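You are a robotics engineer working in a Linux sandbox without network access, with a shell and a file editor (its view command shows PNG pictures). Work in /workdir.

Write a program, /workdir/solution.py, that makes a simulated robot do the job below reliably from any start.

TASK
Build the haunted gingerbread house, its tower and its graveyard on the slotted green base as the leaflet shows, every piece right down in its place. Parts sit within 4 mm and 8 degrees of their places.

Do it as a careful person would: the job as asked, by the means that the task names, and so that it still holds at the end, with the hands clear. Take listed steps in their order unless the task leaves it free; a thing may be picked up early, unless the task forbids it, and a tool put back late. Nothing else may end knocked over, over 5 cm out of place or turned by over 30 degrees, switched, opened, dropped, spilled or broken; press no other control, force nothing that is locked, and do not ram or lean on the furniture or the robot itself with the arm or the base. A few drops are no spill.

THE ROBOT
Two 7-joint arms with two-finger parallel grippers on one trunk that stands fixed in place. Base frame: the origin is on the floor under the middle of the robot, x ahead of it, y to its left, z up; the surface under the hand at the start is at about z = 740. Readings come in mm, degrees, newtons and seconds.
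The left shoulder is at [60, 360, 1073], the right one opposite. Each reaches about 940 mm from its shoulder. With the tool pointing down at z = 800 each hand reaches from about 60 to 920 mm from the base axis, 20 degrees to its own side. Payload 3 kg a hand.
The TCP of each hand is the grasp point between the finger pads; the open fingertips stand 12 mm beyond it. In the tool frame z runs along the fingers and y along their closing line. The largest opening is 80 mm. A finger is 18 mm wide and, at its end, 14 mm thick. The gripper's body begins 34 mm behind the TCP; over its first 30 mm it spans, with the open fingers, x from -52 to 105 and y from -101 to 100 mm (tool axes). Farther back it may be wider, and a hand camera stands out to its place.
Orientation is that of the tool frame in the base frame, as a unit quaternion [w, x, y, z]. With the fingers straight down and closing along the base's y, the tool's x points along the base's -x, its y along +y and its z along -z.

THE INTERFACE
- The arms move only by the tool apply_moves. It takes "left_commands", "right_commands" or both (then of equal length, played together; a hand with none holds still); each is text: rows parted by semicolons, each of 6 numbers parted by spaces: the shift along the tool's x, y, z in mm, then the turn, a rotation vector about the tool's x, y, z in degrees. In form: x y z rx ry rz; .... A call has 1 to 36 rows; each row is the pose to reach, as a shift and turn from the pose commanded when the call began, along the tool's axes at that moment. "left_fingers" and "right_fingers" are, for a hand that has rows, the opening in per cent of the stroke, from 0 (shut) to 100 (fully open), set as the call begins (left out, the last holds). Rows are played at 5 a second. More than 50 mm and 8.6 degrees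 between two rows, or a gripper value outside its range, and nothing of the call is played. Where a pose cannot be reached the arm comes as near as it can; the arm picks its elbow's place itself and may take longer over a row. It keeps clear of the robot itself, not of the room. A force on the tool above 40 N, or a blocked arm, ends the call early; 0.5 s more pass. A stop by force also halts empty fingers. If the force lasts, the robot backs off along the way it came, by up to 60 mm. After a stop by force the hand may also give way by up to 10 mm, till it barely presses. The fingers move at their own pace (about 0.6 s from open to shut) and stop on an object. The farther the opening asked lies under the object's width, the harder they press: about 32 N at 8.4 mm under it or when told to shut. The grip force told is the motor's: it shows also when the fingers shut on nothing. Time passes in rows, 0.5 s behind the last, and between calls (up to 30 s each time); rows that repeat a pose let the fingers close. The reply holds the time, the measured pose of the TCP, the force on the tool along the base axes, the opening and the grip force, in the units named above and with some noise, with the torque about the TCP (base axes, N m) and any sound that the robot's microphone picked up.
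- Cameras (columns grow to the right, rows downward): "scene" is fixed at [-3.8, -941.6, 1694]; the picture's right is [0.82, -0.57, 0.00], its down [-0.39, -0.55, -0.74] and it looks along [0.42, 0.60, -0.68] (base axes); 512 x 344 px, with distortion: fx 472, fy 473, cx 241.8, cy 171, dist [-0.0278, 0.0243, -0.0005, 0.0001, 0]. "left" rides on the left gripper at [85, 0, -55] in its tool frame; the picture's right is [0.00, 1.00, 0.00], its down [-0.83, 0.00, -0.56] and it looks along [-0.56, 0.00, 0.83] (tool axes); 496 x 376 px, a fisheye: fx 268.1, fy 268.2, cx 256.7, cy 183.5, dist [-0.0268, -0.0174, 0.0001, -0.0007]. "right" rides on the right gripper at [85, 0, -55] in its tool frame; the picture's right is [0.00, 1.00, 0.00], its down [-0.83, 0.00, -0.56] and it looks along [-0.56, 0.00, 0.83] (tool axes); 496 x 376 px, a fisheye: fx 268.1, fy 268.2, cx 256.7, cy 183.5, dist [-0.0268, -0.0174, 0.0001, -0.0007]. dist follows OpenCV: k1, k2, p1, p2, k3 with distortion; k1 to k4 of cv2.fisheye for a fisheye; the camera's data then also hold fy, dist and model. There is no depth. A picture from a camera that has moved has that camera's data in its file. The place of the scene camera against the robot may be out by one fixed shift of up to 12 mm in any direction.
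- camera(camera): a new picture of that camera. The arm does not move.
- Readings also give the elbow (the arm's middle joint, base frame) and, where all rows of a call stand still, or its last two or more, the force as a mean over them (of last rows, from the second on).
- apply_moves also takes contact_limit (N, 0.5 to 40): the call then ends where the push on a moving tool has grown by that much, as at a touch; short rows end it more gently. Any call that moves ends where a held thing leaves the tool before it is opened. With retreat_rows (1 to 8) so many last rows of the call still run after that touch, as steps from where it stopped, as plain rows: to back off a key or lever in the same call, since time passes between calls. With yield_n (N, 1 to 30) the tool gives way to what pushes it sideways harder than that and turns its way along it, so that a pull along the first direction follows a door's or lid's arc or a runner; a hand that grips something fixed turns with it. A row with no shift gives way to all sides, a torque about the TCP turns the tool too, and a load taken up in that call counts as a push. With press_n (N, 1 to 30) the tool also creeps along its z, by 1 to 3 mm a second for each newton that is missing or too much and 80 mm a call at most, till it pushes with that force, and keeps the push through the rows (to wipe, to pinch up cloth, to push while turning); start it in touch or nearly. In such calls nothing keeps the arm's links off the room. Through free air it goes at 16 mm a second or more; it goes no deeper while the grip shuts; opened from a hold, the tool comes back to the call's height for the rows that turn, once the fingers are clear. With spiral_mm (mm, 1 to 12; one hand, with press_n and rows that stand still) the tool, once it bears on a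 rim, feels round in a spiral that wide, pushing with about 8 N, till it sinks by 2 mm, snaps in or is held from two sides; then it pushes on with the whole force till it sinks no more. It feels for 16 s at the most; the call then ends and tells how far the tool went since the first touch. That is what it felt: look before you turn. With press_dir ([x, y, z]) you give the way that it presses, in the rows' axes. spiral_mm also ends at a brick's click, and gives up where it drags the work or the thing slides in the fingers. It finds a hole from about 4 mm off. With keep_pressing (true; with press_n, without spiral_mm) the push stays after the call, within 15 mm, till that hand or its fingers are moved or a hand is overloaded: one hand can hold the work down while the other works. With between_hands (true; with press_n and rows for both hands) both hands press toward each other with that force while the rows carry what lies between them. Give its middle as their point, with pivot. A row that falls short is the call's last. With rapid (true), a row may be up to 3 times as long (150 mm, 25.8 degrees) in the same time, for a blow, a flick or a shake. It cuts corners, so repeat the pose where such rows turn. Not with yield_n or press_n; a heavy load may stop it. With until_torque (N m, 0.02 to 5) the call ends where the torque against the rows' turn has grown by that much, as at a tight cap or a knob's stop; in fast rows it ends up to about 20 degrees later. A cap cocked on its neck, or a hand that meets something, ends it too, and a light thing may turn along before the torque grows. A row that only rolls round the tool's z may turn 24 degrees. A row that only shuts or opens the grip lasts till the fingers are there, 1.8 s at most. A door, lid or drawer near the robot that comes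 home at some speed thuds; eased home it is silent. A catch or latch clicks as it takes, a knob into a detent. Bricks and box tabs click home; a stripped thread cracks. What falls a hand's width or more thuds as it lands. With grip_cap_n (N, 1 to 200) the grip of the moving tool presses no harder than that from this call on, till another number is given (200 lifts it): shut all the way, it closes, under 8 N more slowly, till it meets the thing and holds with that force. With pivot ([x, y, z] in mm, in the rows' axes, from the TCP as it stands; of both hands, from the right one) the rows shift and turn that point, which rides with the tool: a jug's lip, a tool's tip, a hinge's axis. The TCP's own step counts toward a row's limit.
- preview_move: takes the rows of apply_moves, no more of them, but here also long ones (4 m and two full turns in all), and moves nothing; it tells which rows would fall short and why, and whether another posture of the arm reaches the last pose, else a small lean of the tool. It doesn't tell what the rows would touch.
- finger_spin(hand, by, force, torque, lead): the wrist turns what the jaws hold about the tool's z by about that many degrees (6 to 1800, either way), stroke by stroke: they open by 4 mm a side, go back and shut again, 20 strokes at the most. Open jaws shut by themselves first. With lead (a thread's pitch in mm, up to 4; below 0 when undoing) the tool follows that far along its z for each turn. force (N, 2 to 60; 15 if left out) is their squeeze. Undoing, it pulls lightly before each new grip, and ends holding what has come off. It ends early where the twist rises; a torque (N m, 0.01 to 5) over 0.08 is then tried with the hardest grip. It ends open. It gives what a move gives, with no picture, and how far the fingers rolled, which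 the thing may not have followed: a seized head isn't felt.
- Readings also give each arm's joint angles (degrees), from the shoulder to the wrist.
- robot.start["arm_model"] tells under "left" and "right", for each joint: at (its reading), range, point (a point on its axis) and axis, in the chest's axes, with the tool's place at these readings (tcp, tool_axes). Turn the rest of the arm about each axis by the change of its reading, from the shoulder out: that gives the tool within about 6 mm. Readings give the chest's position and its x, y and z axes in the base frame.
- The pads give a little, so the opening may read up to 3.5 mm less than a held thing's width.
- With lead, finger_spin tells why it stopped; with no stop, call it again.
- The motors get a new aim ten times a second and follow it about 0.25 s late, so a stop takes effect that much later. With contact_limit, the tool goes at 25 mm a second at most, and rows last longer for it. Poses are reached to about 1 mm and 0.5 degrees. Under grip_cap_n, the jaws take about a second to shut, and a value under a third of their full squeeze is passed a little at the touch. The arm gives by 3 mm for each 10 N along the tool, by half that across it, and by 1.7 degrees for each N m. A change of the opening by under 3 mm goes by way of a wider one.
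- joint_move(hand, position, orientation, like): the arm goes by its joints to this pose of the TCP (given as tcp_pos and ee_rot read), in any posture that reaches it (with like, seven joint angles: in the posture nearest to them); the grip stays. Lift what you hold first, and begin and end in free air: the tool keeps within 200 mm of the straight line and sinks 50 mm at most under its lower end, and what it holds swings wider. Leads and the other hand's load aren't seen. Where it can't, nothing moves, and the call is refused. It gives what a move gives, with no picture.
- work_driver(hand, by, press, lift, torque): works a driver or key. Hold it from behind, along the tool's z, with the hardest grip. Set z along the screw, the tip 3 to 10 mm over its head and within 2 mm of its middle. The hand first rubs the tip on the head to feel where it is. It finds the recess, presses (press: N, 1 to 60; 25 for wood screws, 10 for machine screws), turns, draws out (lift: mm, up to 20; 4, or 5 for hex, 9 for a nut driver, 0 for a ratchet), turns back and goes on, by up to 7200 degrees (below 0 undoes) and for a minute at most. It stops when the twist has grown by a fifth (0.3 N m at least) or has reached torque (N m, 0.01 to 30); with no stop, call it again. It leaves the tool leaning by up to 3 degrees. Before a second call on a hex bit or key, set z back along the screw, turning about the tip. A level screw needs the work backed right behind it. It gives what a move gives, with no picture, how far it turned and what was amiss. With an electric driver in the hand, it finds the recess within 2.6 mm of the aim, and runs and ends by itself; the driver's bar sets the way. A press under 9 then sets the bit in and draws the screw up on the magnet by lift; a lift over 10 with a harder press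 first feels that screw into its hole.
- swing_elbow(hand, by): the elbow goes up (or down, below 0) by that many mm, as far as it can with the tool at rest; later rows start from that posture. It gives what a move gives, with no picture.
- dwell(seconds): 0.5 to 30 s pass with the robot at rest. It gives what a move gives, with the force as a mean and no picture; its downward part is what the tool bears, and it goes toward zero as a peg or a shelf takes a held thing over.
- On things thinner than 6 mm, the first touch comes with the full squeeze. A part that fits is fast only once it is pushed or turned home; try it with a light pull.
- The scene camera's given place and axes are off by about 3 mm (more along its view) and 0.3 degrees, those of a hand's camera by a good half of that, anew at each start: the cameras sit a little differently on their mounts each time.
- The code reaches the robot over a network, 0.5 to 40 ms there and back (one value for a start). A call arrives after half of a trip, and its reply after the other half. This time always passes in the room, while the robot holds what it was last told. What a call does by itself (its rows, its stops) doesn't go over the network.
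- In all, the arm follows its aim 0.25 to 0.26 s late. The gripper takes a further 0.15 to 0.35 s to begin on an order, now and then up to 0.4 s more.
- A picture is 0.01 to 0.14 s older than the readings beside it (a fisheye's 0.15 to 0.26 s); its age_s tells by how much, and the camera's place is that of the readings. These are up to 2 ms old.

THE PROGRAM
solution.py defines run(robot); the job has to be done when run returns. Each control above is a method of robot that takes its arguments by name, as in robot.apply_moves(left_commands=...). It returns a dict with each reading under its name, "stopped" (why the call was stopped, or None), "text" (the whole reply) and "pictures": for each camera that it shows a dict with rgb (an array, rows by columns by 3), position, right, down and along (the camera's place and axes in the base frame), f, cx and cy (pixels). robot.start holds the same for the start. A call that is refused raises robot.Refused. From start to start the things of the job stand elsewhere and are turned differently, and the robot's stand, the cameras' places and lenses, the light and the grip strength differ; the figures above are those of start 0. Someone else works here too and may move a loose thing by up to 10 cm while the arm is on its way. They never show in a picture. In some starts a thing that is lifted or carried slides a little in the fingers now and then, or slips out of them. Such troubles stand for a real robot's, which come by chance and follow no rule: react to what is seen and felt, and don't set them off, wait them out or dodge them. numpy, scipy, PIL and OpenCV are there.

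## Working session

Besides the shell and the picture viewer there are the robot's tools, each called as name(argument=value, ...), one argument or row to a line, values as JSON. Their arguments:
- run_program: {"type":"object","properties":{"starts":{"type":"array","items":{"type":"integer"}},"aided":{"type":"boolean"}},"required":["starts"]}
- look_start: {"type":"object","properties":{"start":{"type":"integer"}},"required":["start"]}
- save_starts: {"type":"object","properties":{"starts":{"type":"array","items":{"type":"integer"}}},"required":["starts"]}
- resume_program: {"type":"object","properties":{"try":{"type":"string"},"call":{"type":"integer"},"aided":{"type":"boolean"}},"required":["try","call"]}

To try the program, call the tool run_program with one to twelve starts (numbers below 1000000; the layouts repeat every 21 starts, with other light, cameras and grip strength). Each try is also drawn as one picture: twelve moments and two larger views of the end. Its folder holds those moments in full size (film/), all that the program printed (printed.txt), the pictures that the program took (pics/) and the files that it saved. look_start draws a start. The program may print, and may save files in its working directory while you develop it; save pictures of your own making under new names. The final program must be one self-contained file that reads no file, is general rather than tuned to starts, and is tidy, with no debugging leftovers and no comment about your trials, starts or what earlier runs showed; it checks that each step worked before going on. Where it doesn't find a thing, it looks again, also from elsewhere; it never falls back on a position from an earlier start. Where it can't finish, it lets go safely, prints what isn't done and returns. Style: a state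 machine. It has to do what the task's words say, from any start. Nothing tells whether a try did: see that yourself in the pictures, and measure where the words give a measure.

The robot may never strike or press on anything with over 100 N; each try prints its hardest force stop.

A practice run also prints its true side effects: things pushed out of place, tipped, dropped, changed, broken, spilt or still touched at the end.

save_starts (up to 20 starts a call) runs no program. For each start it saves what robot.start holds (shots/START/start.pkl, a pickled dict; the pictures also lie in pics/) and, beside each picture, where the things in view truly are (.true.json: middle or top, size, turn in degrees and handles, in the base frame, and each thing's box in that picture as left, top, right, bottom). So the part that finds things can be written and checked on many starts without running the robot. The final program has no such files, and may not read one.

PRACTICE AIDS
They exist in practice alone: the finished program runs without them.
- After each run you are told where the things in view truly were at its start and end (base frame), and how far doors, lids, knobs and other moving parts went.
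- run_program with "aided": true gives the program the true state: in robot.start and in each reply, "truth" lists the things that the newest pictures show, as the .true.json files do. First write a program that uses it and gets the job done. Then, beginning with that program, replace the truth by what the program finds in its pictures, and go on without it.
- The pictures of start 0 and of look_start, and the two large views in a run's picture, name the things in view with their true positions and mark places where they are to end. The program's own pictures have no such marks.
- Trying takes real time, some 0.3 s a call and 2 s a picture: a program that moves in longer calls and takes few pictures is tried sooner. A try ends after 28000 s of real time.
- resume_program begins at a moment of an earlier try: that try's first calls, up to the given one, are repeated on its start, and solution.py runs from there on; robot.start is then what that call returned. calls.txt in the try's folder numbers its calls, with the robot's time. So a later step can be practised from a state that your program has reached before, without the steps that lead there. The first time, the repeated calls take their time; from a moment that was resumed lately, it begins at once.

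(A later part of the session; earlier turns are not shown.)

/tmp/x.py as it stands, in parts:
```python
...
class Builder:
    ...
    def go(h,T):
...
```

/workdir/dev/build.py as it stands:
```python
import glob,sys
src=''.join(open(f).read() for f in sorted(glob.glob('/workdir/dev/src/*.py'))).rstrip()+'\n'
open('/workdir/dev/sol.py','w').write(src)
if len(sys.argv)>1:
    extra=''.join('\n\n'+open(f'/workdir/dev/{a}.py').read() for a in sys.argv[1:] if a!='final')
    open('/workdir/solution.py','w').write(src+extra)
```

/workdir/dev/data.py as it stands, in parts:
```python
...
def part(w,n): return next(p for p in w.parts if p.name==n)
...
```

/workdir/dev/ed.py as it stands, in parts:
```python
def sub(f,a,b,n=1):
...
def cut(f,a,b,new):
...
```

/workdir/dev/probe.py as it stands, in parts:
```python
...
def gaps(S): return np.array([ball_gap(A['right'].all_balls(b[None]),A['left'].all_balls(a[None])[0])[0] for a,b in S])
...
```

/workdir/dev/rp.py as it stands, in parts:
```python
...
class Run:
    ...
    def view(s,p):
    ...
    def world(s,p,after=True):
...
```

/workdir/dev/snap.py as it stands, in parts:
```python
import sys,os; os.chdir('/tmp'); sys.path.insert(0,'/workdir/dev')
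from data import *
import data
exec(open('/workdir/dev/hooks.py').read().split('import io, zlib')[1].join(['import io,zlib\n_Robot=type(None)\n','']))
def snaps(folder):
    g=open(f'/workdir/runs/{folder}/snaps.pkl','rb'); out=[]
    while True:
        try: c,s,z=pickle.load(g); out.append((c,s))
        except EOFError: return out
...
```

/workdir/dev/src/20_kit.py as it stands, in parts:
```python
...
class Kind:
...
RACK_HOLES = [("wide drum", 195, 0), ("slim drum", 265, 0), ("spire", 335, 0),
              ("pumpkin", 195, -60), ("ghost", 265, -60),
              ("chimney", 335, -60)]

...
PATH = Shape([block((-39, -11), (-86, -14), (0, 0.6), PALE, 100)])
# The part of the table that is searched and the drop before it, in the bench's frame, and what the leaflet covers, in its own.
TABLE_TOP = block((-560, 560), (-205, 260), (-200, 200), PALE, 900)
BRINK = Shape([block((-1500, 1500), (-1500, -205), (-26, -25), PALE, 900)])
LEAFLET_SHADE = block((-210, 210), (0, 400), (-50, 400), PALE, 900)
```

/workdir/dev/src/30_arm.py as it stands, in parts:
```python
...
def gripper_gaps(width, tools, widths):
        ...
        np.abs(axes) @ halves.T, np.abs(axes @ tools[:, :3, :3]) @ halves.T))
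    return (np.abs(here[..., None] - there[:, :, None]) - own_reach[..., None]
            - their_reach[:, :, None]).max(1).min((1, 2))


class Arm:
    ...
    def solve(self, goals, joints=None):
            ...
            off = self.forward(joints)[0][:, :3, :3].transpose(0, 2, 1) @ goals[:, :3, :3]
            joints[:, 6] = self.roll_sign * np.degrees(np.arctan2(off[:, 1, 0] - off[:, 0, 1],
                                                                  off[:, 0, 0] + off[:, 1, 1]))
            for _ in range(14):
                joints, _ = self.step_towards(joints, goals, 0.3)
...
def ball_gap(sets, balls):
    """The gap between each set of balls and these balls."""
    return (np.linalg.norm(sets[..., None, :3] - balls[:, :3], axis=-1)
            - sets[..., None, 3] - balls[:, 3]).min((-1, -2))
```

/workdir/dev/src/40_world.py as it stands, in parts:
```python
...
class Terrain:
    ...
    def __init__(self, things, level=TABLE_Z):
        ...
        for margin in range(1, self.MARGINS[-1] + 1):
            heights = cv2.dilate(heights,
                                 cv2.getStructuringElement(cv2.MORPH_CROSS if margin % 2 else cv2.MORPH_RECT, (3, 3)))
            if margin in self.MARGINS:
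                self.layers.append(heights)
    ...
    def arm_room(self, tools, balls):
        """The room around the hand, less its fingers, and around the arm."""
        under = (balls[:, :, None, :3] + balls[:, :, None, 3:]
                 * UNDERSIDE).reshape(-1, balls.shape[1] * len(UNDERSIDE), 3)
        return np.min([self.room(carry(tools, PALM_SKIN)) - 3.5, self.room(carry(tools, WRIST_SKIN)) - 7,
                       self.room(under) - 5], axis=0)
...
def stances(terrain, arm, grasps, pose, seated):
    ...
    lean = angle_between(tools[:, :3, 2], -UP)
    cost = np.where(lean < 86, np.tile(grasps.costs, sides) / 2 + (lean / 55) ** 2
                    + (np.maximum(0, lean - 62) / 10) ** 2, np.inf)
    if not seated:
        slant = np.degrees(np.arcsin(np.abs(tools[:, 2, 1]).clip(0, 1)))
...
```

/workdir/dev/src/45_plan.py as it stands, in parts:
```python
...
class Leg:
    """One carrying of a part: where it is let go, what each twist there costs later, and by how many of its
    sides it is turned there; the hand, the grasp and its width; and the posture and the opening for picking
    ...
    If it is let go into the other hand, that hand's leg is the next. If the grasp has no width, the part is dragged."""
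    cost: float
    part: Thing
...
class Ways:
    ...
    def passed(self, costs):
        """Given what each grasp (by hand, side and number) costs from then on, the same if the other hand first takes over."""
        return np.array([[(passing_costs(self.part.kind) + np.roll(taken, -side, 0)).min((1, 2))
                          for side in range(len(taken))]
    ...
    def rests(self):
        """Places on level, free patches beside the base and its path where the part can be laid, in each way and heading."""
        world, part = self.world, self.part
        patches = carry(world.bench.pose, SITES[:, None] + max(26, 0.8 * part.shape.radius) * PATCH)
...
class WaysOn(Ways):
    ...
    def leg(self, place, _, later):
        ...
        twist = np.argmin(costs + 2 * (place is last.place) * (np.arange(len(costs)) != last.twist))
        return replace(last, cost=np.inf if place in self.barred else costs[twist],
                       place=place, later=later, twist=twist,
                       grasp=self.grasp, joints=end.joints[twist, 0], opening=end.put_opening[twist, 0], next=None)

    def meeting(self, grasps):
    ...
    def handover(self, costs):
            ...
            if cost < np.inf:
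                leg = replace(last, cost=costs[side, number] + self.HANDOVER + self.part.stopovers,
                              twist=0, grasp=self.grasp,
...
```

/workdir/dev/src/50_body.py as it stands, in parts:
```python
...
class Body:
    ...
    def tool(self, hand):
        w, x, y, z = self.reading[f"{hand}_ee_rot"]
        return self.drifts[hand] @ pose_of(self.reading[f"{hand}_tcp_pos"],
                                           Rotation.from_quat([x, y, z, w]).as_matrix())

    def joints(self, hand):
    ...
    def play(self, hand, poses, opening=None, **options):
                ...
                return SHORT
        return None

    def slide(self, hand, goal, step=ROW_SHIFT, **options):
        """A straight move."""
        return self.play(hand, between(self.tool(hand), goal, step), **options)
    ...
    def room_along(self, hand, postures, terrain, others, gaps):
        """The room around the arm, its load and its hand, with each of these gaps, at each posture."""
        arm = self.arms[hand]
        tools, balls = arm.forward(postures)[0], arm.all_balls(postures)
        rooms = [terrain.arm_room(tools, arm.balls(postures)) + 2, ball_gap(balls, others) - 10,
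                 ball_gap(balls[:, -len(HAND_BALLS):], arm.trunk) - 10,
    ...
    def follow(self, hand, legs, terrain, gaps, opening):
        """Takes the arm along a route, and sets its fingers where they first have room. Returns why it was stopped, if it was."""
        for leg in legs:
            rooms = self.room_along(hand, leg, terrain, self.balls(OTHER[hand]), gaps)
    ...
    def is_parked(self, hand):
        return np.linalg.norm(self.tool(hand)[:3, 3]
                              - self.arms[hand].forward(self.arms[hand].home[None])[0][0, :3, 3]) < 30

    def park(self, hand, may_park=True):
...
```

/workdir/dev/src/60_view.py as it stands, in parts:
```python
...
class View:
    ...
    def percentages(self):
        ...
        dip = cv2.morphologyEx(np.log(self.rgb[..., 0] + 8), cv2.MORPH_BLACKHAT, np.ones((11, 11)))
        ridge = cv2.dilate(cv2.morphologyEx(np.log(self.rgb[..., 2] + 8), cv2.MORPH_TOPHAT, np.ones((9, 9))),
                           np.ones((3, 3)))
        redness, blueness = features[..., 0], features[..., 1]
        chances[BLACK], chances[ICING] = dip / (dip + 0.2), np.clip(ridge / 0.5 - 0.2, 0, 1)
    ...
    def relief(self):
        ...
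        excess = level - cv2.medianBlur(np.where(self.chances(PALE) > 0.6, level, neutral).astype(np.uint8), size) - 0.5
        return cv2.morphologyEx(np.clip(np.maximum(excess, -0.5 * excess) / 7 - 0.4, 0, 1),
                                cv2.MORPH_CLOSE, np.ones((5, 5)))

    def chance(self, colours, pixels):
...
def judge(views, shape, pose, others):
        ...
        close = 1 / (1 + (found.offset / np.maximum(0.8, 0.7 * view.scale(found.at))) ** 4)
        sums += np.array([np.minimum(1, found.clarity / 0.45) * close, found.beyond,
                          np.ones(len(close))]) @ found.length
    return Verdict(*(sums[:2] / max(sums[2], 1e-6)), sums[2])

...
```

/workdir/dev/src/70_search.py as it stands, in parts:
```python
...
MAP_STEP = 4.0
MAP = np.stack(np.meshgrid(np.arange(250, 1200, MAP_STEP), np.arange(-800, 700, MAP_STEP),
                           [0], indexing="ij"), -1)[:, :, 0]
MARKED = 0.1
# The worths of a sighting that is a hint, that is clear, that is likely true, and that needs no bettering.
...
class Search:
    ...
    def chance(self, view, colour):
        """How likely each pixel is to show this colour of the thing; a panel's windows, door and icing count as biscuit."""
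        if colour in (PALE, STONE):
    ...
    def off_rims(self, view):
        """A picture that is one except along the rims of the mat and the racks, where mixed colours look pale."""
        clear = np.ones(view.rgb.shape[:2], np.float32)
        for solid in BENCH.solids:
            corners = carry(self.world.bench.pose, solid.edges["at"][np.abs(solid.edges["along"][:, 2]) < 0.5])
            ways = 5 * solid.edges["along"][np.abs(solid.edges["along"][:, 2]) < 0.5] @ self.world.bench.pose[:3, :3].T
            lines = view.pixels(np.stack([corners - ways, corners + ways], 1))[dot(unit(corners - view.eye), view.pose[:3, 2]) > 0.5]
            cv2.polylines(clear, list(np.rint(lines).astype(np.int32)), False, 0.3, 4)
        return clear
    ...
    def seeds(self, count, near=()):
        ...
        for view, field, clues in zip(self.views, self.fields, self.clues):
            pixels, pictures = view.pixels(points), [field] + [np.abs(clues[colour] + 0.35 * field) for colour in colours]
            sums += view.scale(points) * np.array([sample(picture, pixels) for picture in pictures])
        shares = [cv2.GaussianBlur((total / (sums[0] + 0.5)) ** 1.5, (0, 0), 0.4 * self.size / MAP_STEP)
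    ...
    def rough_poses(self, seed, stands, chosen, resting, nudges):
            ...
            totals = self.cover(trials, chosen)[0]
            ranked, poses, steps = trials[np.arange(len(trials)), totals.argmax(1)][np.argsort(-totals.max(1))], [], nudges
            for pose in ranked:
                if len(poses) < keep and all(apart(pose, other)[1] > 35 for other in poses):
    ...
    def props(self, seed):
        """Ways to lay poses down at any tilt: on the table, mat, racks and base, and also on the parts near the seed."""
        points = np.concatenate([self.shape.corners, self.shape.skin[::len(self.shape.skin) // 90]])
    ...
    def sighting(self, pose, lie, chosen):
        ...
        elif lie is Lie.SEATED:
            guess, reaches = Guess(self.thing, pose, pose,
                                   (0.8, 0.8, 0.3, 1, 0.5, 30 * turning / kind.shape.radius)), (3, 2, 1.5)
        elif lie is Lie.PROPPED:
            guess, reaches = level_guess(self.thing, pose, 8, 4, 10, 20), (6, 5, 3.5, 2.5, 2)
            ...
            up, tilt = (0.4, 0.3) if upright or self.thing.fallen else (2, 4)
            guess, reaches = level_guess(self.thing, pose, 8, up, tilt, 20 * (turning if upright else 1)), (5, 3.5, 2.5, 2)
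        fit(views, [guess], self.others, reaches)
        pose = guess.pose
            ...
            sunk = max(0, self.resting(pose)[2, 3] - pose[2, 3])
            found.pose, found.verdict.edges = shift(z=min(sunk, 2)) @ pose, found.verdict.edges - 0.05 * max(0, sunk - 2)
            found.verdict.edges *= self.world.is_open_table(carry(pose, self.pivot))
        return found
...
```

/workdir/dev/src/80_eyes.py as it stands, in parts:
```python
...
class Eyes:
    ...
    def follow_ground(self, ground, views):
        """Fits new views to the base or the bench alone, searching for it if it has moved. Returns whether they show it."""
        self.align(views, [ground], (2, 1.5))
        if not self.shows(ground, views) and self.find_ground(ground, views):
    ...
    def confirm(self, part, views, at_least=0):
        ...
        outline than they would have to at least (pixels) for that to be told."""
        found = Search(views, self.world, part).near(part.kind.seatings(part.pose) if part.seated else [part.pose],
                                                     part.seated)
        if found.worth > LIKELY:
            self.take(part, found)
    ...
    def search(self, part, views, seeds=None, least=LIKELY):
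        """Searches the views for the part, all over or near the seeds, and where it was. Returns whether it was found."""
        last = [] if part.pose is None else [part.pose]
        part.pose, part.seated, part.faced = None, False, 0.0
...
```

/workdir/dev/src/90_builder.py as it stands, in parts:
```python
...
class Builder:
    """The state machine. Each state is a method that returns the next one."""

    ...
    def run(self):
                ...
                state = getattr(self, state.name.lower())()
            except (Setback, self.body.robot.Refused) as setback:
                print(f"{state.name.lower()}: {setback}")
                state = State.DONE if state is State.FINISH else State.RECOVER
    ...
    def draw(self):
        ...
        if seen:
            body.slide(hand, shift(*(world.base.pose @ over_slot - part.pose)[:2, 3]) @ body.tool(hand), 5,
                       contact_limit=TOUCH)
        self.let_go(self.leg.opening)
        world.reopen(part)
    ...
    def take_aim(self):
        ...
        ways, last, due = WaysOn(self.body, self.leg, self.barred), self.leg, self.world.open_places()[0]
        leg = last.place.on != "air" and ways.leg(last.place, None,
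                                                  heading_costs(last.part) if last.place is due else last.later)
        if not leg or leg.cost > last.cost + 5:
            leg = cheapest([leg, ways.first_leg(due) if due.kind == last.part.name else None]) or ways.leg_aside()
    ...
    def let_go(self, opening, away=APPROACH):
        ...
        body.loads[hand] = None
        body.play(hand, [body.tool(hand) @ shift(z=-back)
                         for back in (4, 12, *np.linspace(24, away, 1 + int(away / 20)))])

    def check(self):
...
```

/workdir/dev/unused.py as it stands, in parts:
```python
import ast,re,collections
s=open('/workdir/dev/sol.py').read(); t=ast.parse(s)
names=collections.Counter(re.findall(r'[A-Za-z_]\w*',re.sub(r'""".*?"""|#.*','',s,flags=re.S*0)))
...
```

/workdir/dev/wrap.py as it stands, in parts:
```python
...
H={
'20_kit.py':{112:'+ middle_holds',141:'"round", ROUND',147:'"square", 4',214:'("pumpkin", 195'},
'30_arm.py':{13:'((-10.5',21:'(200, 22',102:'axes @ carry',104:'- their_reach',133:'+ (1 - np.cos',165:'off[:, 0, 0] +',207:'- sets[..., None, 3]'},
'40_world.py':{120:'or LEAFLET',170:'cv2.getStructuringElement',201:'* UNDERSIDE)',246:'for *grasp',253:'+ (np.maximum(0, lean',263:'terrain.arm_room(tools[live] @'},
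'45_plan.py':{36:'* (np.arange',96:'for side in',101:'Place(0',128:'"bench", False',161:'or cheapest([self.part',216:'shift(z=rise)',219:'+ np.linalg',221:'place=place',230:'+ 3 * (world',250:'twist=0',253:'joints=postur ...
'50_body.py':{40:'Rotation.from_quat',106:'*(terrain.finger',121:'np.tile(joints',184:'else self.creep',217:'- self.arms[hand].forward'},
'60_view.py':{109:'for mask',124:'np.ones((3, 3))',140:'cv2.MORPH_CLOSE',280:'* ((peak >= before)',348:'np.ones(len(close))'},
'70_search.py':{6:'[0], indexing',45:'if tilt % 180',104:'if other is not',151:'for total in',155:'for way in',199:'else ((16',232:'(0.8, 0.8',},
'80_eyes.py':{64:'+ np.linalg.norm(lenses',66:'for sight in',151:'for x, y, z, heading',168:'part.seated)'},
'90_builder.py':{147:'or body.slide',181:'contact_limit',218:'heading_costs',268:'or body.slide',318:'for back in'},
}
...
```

```bash
cd /workdir/dev; cat > e4.py <<'E'
import sys; sys.path.insert(0,'/workdir/dev')
from ed import *
sub('20_kit.py','''("ghost", 265, -60),
              ("chimney", 335, -60)]''','''("ghost", 265, -60), ("chimney", 335, -60)]''')
sub('20_kit.py',"# The part of the table that is searched and the drop before it, in the bench's frame, and what the leaflet covers, in its own.\n","# The part of the table that is searched and the drop before it, in the bench's frame.\n")
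sub('20_kit.py',"LEAFLET_SHADE = block","# What the leaflet covers, in its own frame.\nLEAFLET_SHADE = block")
sub('30_arm.py','''    return (np.abs(here[..., None] - there[:, :, None]) - own_reach[..., None]
            - their_reach[:, :, None]).max(1).min((1, 2))
''','''    gaps = np.abs(here[..., None] - there[:, :, None]) - own_reach[..., None] - their_reach[:, :, None]
    return gaps.max(1).min((1, 2))
''')
sub('30_arm.py','''    return (np.linalg.norm(sets[..., None, :3] - balls[:, :3], axis=-1)
            - sets[..., None, 3] - balls[:, 3]).min((-1, -2))
''','''    gaps = np.linalg.norm(sets[..., None, :3] - balls[:, :3], axis=-1) - sets[..., None, 3] - balls[:, 3]
    return gaps.min((-1, -2))
''')
sub('30_arm.py','''            joints[:, 6] = self.roll_sign * np.degrees(np.arctan2(off[:, 1, 0] - off[:, 0, 1],
                                                                  off[:, 0, 0] + off[:, 1, 1]))
''','''            roll = np.arctan2(off[:, 1, 0] - off[:, 0, 1], off[:, 0, 0] + off[:, 1, 1])
            joints[:, 6] = self.roll_sign * np.degrees(roll)
''')
sub('40_world.py','''            heights = cv2.dilate(heights,
                                 cv2.getStructuringElement(cv2.MORPH_CROSS if margin % 2 else cv2.MORPH_RECT, (3, 3)))
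''','''            brush = cv2.getStructuringElement(cv2.MORPH_CROSS if margin % 2 else cv2.MORPH_RECT, (3, 3))
            heights = cv2.dilate(heights, brush)
''')
sub('40_world.py','''        under = (balls[:, :, None, :3] + balls[:, :, None, 3:]
                 * UNDERSIDE).reshape(-1, balls.shape[1] * len(UNDERSIDE), 3)
''','''        under = balls[:, :, None, :3] + balls[:, :, None, 3:] * UNDERSIDE
        under = under.reshape(-1, balls.shape[1] * len(UNDERSIDE), 3)
''')
sub('40_world.py','''    cost = np.where(lean < 86, np.tile(grasps.costs, sides) / 2 + (lean / 55) ** 2
                    + (np.maximum(0, lean - 62) / 10) ** 2, np.inf)
''','''    cost = np.tile(grasps.costs, sides) / 2 + (lean / 55) ** 2 + (np.maximum(0, lean - 62) / 10) ** 2
    cost[lean >= 86] = np.inf
''')
cut('45_plan.py','    """One carrying of a part','    cost: float','''    """One carrying of a part.
    place: where it is let go; if that is into the other hand, that hand's leg is the next.
    later: what each twist there costs later; twist: by how many of its sides it is turned there.
    grasp, width: the tool's pose in the part, and the part's width there (none if the part is dragged).
    joints, opening: for picking it up or, once it is held, for letting it go.
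    seating: the one into which the fingers tip it as they close, if they do."""
''')
sub('45_plan.py','''"""Given what each grasp (by hand, side and number) costs from then on, the same if the other hand first takes over."""''','''"""Given what each grasp (by hand, side and number) costs from then on, the same if the other hand
        first takes over."""''')
sub('45_plan.py','''"""Places on level, free patches beside the base and its path where the part can be laid, in each way and heading."""''','''"""Places on level, free patches beside the base and its path where the part can be laid, in each way
        and heading."""''')
sub('45_plan.py','''        return replace(last, cost=np.inf if place in self.barred else costs[twist],
                       place=place, later=later, twist=twist,
                       grasp=self.grasp, joints=end.joints[twist, 0], opening=end.put_opening[twist, 0], next=None)
''','''        cost = np.inf if place in self.barred else costs[twist]
        return replace(last, cost=cost, place=place, later=later, twist=twist, grasp=self.grasp,
                       joints=end.joints[twist, 0], opening=end.put_opening[twist, 0], next=None)
''')
cut('45_plan.py','                leg = replace(last, cost=costs[side, number] + self.HANDOVER','        return None\n\n\ndef best_leg','''                air = Place(0, self.part.name, inverse(self.world.bench.pose) @ pose, "air")
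                giving = replace(last, cost=costs[side, number] + self.HANDOVER + self.part.stopovers, place=air,
                                 twist=0, grasp=self.grasp, joints=postures[giver, 0],
                                 opening=min(STROKE, last.width + SLACK))
                taking = replace(giving, hand=taker, grasp=grasp, width=width, joints=postures[taker, STAND_OFF],
                                 opening=min(STROKE, width + SLACK))
                return replace(giving, next=taking)
''')
sub('50_body.py','''"""Takes the arm along a route, and sets its fingers where they first have room. Returns why it was stopped, if it was."""''','''"""Takes the arm along a route, and sets its fingers where they first have room. Returns why it was
        stopped, if it was."""''')
sub('50_body.py','''        return np.linalg.norm(self.tool(hand)[:3, 3]
                              - self.arms[hand].forward(self.arms[hand].home[None])[0][0, :3, 3]) < 30
''','''        arm = self.arms[hand]
        return apart(self.tool(hand), arm.forward(arm.home[None])[0][0])[0] < 30
''')
sub('50_body.py','''        return self.drifts[hand] @ pose_of(self.reading[f"{hand}_tcp_pos"],
                                           Rotation.from_quat([x, y, z, w]).as_matrix())
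''','''        read = pose_of(self.reading[f"{hand}_tcp_pos"], Rotation.from_quat([x, y, z, w]).as_matrix())
        return self.drifts[hand] @ read
''')
sub('60_view.py','''        ridge = cv2.dilate(cv2.morphologyEx(np.log(self.rgb[..., 2] + 8), cv2.MORPH_TOPHAT, np.ones((9, 9))),
                           np.ones((3, 3)))
''','''        ridge = cv2.morphologyEx(np.log(self.rgb[..., 2] + 8), cv2.MORPH_TOPHAT, np.ones((9, 9)))
        ridge = cv2.dilate(ridge, np.ones((3, 3)))
''')
sub('60_view.py','''        return cv2.morphologyEx(np.clip(np.maximum(excess, -0.5 * excess) / 7 - 0.4, 0, 1),
                                cv2.MORPH_CLOSE, np.ones((5, 5)))
''','''        relief = np.clip(np.maximum(excess, -0.5 * excess) / 7 - 0.4, 0, 1)
        return cv2.morphologyEx(relief, cv2.MORPH_CLOSE, np.ones((5, 5)))
''')
sub('60_view.py','''        sums += np.array([np.minimum(1, found.clarity / 0.45) * close, found.beyond,
                          np.ones(len(close))]) @ found.length
''','''        on_edges = np.minimum(1, found.clarity / 0.45) * close
        sums += np.array([on_edges, found.beyond, np.ones(len(close))]) @ found.length
''')
sub('70_search.py','''MAP = np.stack(np.meshgrid(np.arange(250, 1200, MAP_STEP), np.arange(-800, 700, MAP_STEP),
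                           [0], indexing="ij"), -1)[:, :, 0]
''','''MAP = np.stack(np.mgrid[250:1200:MAP_STEP, -800:700:MAP_STEP, :1], -1)[:, :, 0]
''')
sub('70_search.py','''"""How likely each pixel is to show this colour of the thing; a panel's windows, door and icing count as biscuit."""''','''"""How likely each pixel is to show this colour of the thing; a panel's decorations count as biscuit."""''')
cut('70_search.py','            corners = carry(self.world.bench.pose, solid.edges["at"]','            cv2.polylines','''            level = solid.edges[np.abs(solid.edges["along"][:, 2]) < 0.5]
            points, ways = carry(bench, level["at"]), 5 * level["along"] @ bench[:3, :3].T
            ahead = dot(unit(points - view.eye), view.pose[:3, 2]) > 0.5
            lines = view.pixels(np.stack([points - ways, points + ways], 1))[ahead]
''')
sub('70_search.py',"        clear = np.ones(view.rgb.shape[:2], np.float32)\n","        clear, bench = np.ones(view.rgb.shape[:2], np.float32), self.world.bench.pose\n")
sub('70_search.py','''            pixels, pictures = view.pixels(points), [field] + [np.abs(clues[colour] + 0.35 * field) for colour in colours]
''','''            pixels = view.pixels(points)
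            pictures = [field] + [np.abs(clues[colour] + 0.35 * field) for colour in colours]
''')
sub('70_search.py','''            ranked, poses, steps = trials[np.arange(len(trials)), totals.argmax(1)][np.argsort(-totals.max(1))], [], nudges
''','''            ranked = trials[np.arange(len(trials)), totals.argmax(1)][np.argsort(-totals.max(1))]
            poses, steps = [], nudges
''')
sub('70_search.py','''"""Ways to lay poses down at any tilt: on the table, mat, racks and base, and also on the parts near the seed."""''','''"""Ways to lay poses down at any tilt: on the table, bench and base, and also on the parts near the seed."""''')
sub('70_search.py','''            guess, reaches = Guess(self.thing, pose, pose,
                                   (0.8, 0.8, 0.3, 1, 0.5, 30 * turning / kind.shape.radius)), (3, 2, 1.5)
''','''            spread = 0.8, 0.8, 0.3, 1, 0.5, 30 * turning / kind.shape.radius
            guess, reaches = Guess(self.thing, pose, pose, spread), (3, 2, 1.5)
''')
sub('70_search.py','''            guess, reaches = level_guess(self.thing, pose, 8, up, tilt, 20 * (turning if upright else 1)), (5, 3.5, 2.5, 2)
''','''            heading = 20 * (turning if upright else 1)
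            guess, reaches = level_guess(self.thing, pose, 8, up, tilt, heading), (5, 3.5, 2.5, 2)
''')
sub('70_search.py','''            found.pose, found.verdict.edges = shift(z=min(sunk, 2)) @ pose, found.verdict.edges - 0.05 * max(0, sunk - 2)
''','''            found.pose = shift(z=min(sunk, 2)) @ pose
            found.verdict.edges -= 0.05 * max(0, sunk - 2)
''')
sub('80_eyes.py','''"""Fits new views to the base or the bench alone, searching for it if it has moved. Returns whether they show it."""''','''"""Fits new views to the base or the bench alone, searching for it if it has moved. Returns whether
        they show it."""''')
sub('80_eyes.py','''"""Searches the views for the part, all over or near the seeds, and where it was. Returns whether it was found."""''','''"""Searches the views for the part, all over or near the seeds, and where it was. Returns whether it
        was found."""''')
sub('80_eyes.py','''        found = Search(views, self.world, part).near(part.kind.seatings(part.pose) if part.seated else [part.pose],
                                                     part.seated)
''','''        poses = part.kind.seatings(part.pose) if part.seated else [part.pose]
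        found = Search(views, self.world, part).near(poses, part.seated)
''')
sub('90_builder.py','''            body.slide(hand, shift(*(world.base.pose @ over_slot - part.pose)[:2, 3]) @ body.tool(hand), 5,
                       contact_limit=TOUCH)
''','''            lag = (world.base.pose @ over_slot - part.pose)[:2, 3]
            body.slide(hand, shift(*lag) @ body.tool(hand), 5, contact_limit=TOUCH)
''')
sub('90_builder.py','''        leg = last.place.on != "air" and ways.leg(last.place, None,
                                                  heading_costs(last.part) if last.place is due else last.later)
''','''        later = heading_costs(last.part) if last.place is due else last.later
        leg = last.place.on != "air" and ways.leg(last.place, None, later)
''')
sub('90_builder.py','''        body.play(hand, [body.tool(hand) @ shift(z=-back)
                         for back in (4, 12, *np.linspace(24, away, 1 + int(away / 20)))])
''','''        backs = 4, 12, *np.linspace(24, away, 1 + int(away / 20))
        body.play(hand, [body.tool(hand) @ shift(z=-back) for back in backs])
''')
sub('90_builder.py','''            except (Setback, self.body.robot.Refused) as setback:
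''','''            except Exception as setback:
''')
sub('90_builder.py','''    """The state machine. Each state is a method that returns the next one."""''','''    """The state machine. Each state is a method that returns the next one; one that fails leads to RECOVER."""''')
import glob
for f in sorted(glob.glob('/workdir/dev/src/*.py')):
    s=open(f).read().strip('\n')+'\n\n\n'; open(f,'w').write(s)
E
python e4.py; python build.py; awk 'length>120{print FILENAME":"FNR": "$0}' src/*.py | cut -c5-; export OMP_NUM_THREADS=1; python - <<'E'
import sol, sol_before, numpy as np
print(np.array_equal(sol.MAP, sol_before.MAP), sol.MAP.dtype, sol_before.MAP.dtype, sol.MAP.shape)
import re
s=open('sol.py').read()
print([m.start() for m in re.finditer(r'\n{4,}',s)], [s[m.start():m.end()+30] for m in re.finditer(r'[^\n]\n\n?(def|class|@|# ----)',s) if not s[:m.start()+1].split('\n')[-1].startswith(('@','#'))][:20])
E
python unused.py; grep -n "Refused" sol.py
```

```text
True float64 float64 (238, 375, 3)
[] ['n\n\n# ----------------------------------']
unused ['_', 'check', 'draw', 'find', 'finish', 'hand_over', 'insert', 'inspect', 'lift', 'pick', 'plan', 'recover']
2963 lines Counter({0: 2963}) 120
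1567:        except self.robot.Refused:
```

```bash
cd /workdir/dev; export OMP_NUM_THREADS=1; head -12 data.py; cat > q3.py <<'E'
from snap import *
import time
np.set_printoptions(precision=2,suppress=True)
b=at('032_start234',606,'PLAN'); t=time.time(); print(b.plan(), b.leg.cost, b.leg.place.on, time.time()-t, b.body.is_parked('left'), b.body.is_parked('right'))
b=at('032_start234',707,'CARRY'); b.take_aim(); print(b.leg.cost,b.leg.next.hand,b.leg.next.opening,b.leg.opening,b.leg.next.next,b.leg.next.place is b.leg.place)
from rp import Run
R=Run('032_start234'); w=R.world(122); views=[R.view(p) for p in (118,119,120)]
for name in ('ghost','gravestone'):
    part=[p for p in w.parts if p.name==name][0]; before=part.middle; part.fallen=True; part.seated=False
    s=Search(views,w,part); f=s.best(s.seeds(2)); print(name,before,None if f is None else (carry(f.pose,part.shape.middle),f.worth))
E
python q3.py; python build.py final; cd ..; python -c "import solution; print('ok')"; grep -n -i "start\b\|trial\|debug\|TODO\|open(" solution.py | grep -v "start\[\|, start\|(start\|self.start" | head -30
```

```text
from tw import *
import glob
def pic(f):
    p=json.load(open(f.replace('.png','.json'))); p['rgb']=cv2.imread(f)[...,::-1].copy(); return p
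def survey(s):
    d=glob.glob(f'/workdir/runs/01[23]_start{s}')[0]
    cams={h:Camera() for h in HANDS}; V=[]
    for f in sorted(glob.glob(d+'/pics/*.png')):
        if 'scene' in f: continue
        h=f.split('_')[-1][:-4]; p=pic(f)
        T=pose_of(p['position'],np.array([p['right'],p['down'],p['along']]).T)@inverse(LENS)
        v=View(p,cams[h],[(gripper_shape(80),T)]); v.file=f; v.hand=h; V.append(v)
State.PICK 9.455333390130434 air 10.263227939605713 False False
9.568446038253896 left 36.9 38.6 None True
ghost [ 641.05 -508.07  752.61] (array([ 640.91, -508.71,  752.51]), np.float64(0.8456939275457471))
gravestone [ 667.8  -287.14  777.18] (array([ 668.16, -287.73,  777.26]), np.float64(0.67308082903105))
ok
767:    def reopen(self, part):
774:                        self.reopen(above.part)
1043:    def start(self):
1045:        start = self.at(gripped_pose(self.part, self.seating), self.part.seated)
1050:        return start
1313:    start = inverse(world.bench.pose) @ world.base.pose
1339:    for here, there in zip(ways.start, ends):
1366:    """Poses on the straight way from start to goal, a row apart; the last is the goal."""
1370:    return [shift(*(share * (goal - start)[:3, 3])) @ start @ turn(*(share * spin)) for share in shares]
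1384:        self.robot, self.world, self.reading = robot, world, robot.start
1385:        self.arms = arms_of(robot.start)
1421:            start = self.tool(hand)
2156:            trials = resting(moved(poses, self.pivot, steps * (step, step, 20, 20, 20) * share))
2157:            totals = self.cover(trials, chosen)[0]
2158:            ranked = trials[np.arange(len(trials)), totals.argmax(1)][np.argsort(-totals.max(1))]
2177:            trials = resting(moved(pose[None], self.pivot, tilt * ROCKING)[0])
2178:            pose = trials[carry(trials, self.pivot[None])[:, 0, 2].argmin()]
2216:        trials = [(pose, Lie.LOOSE) for stands in self.stands()
2221:            trials += [(pose, Lie.SEATED) for socket in sockets for pose in kind.seatings(socket)]
2223:            trials += [(pose, Lie.PROPPED) for resting in self.props(seed)
2225:        return [self.sighting(pose, lie, chosen) for pose, lie in trials]
2239:            trials = [(pose, found.lie) for pose in moved(found.pose[None], self.pivot, hops)[0]]
2241:                trials.append((self.resting(found.pose @ flip), Lie.LOOSE))
2243:                trials += [(self.settled(found.pose, resting), Lie.LOOSE) for resting in props]
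2244:                trials.append((found.pose, Lie.PROPPED))
2245:            best = max((self.sighting(pose, lie, chosen) for pose, lie in trials), key=lambda each: each.worth)
2659:        self.world.reopen(part)
2740:        world.reopen(part)
2808:                self.world.reopen(below.part)
2924:                world.reopen(part)
```

```bash
cd /workdir/dev; sed -i 's/\btrials\b/options/g' src/70_search.py; grep -n "options" src/70_search.py | wc -l; python build.py final; awk 'length>120' ../solution.py; cp -r src src_033; cd ..; OMP_NUM_THREADS=1 python -c "import solution; print('ok')"; tail -5 solution.py; df -h /workdir | tail -1
```

```text
14
ok
        return State.DONE


def run(robot):
    Builder(robot).run()
/dev/vda        252G  4.3G   77G   6% /
```

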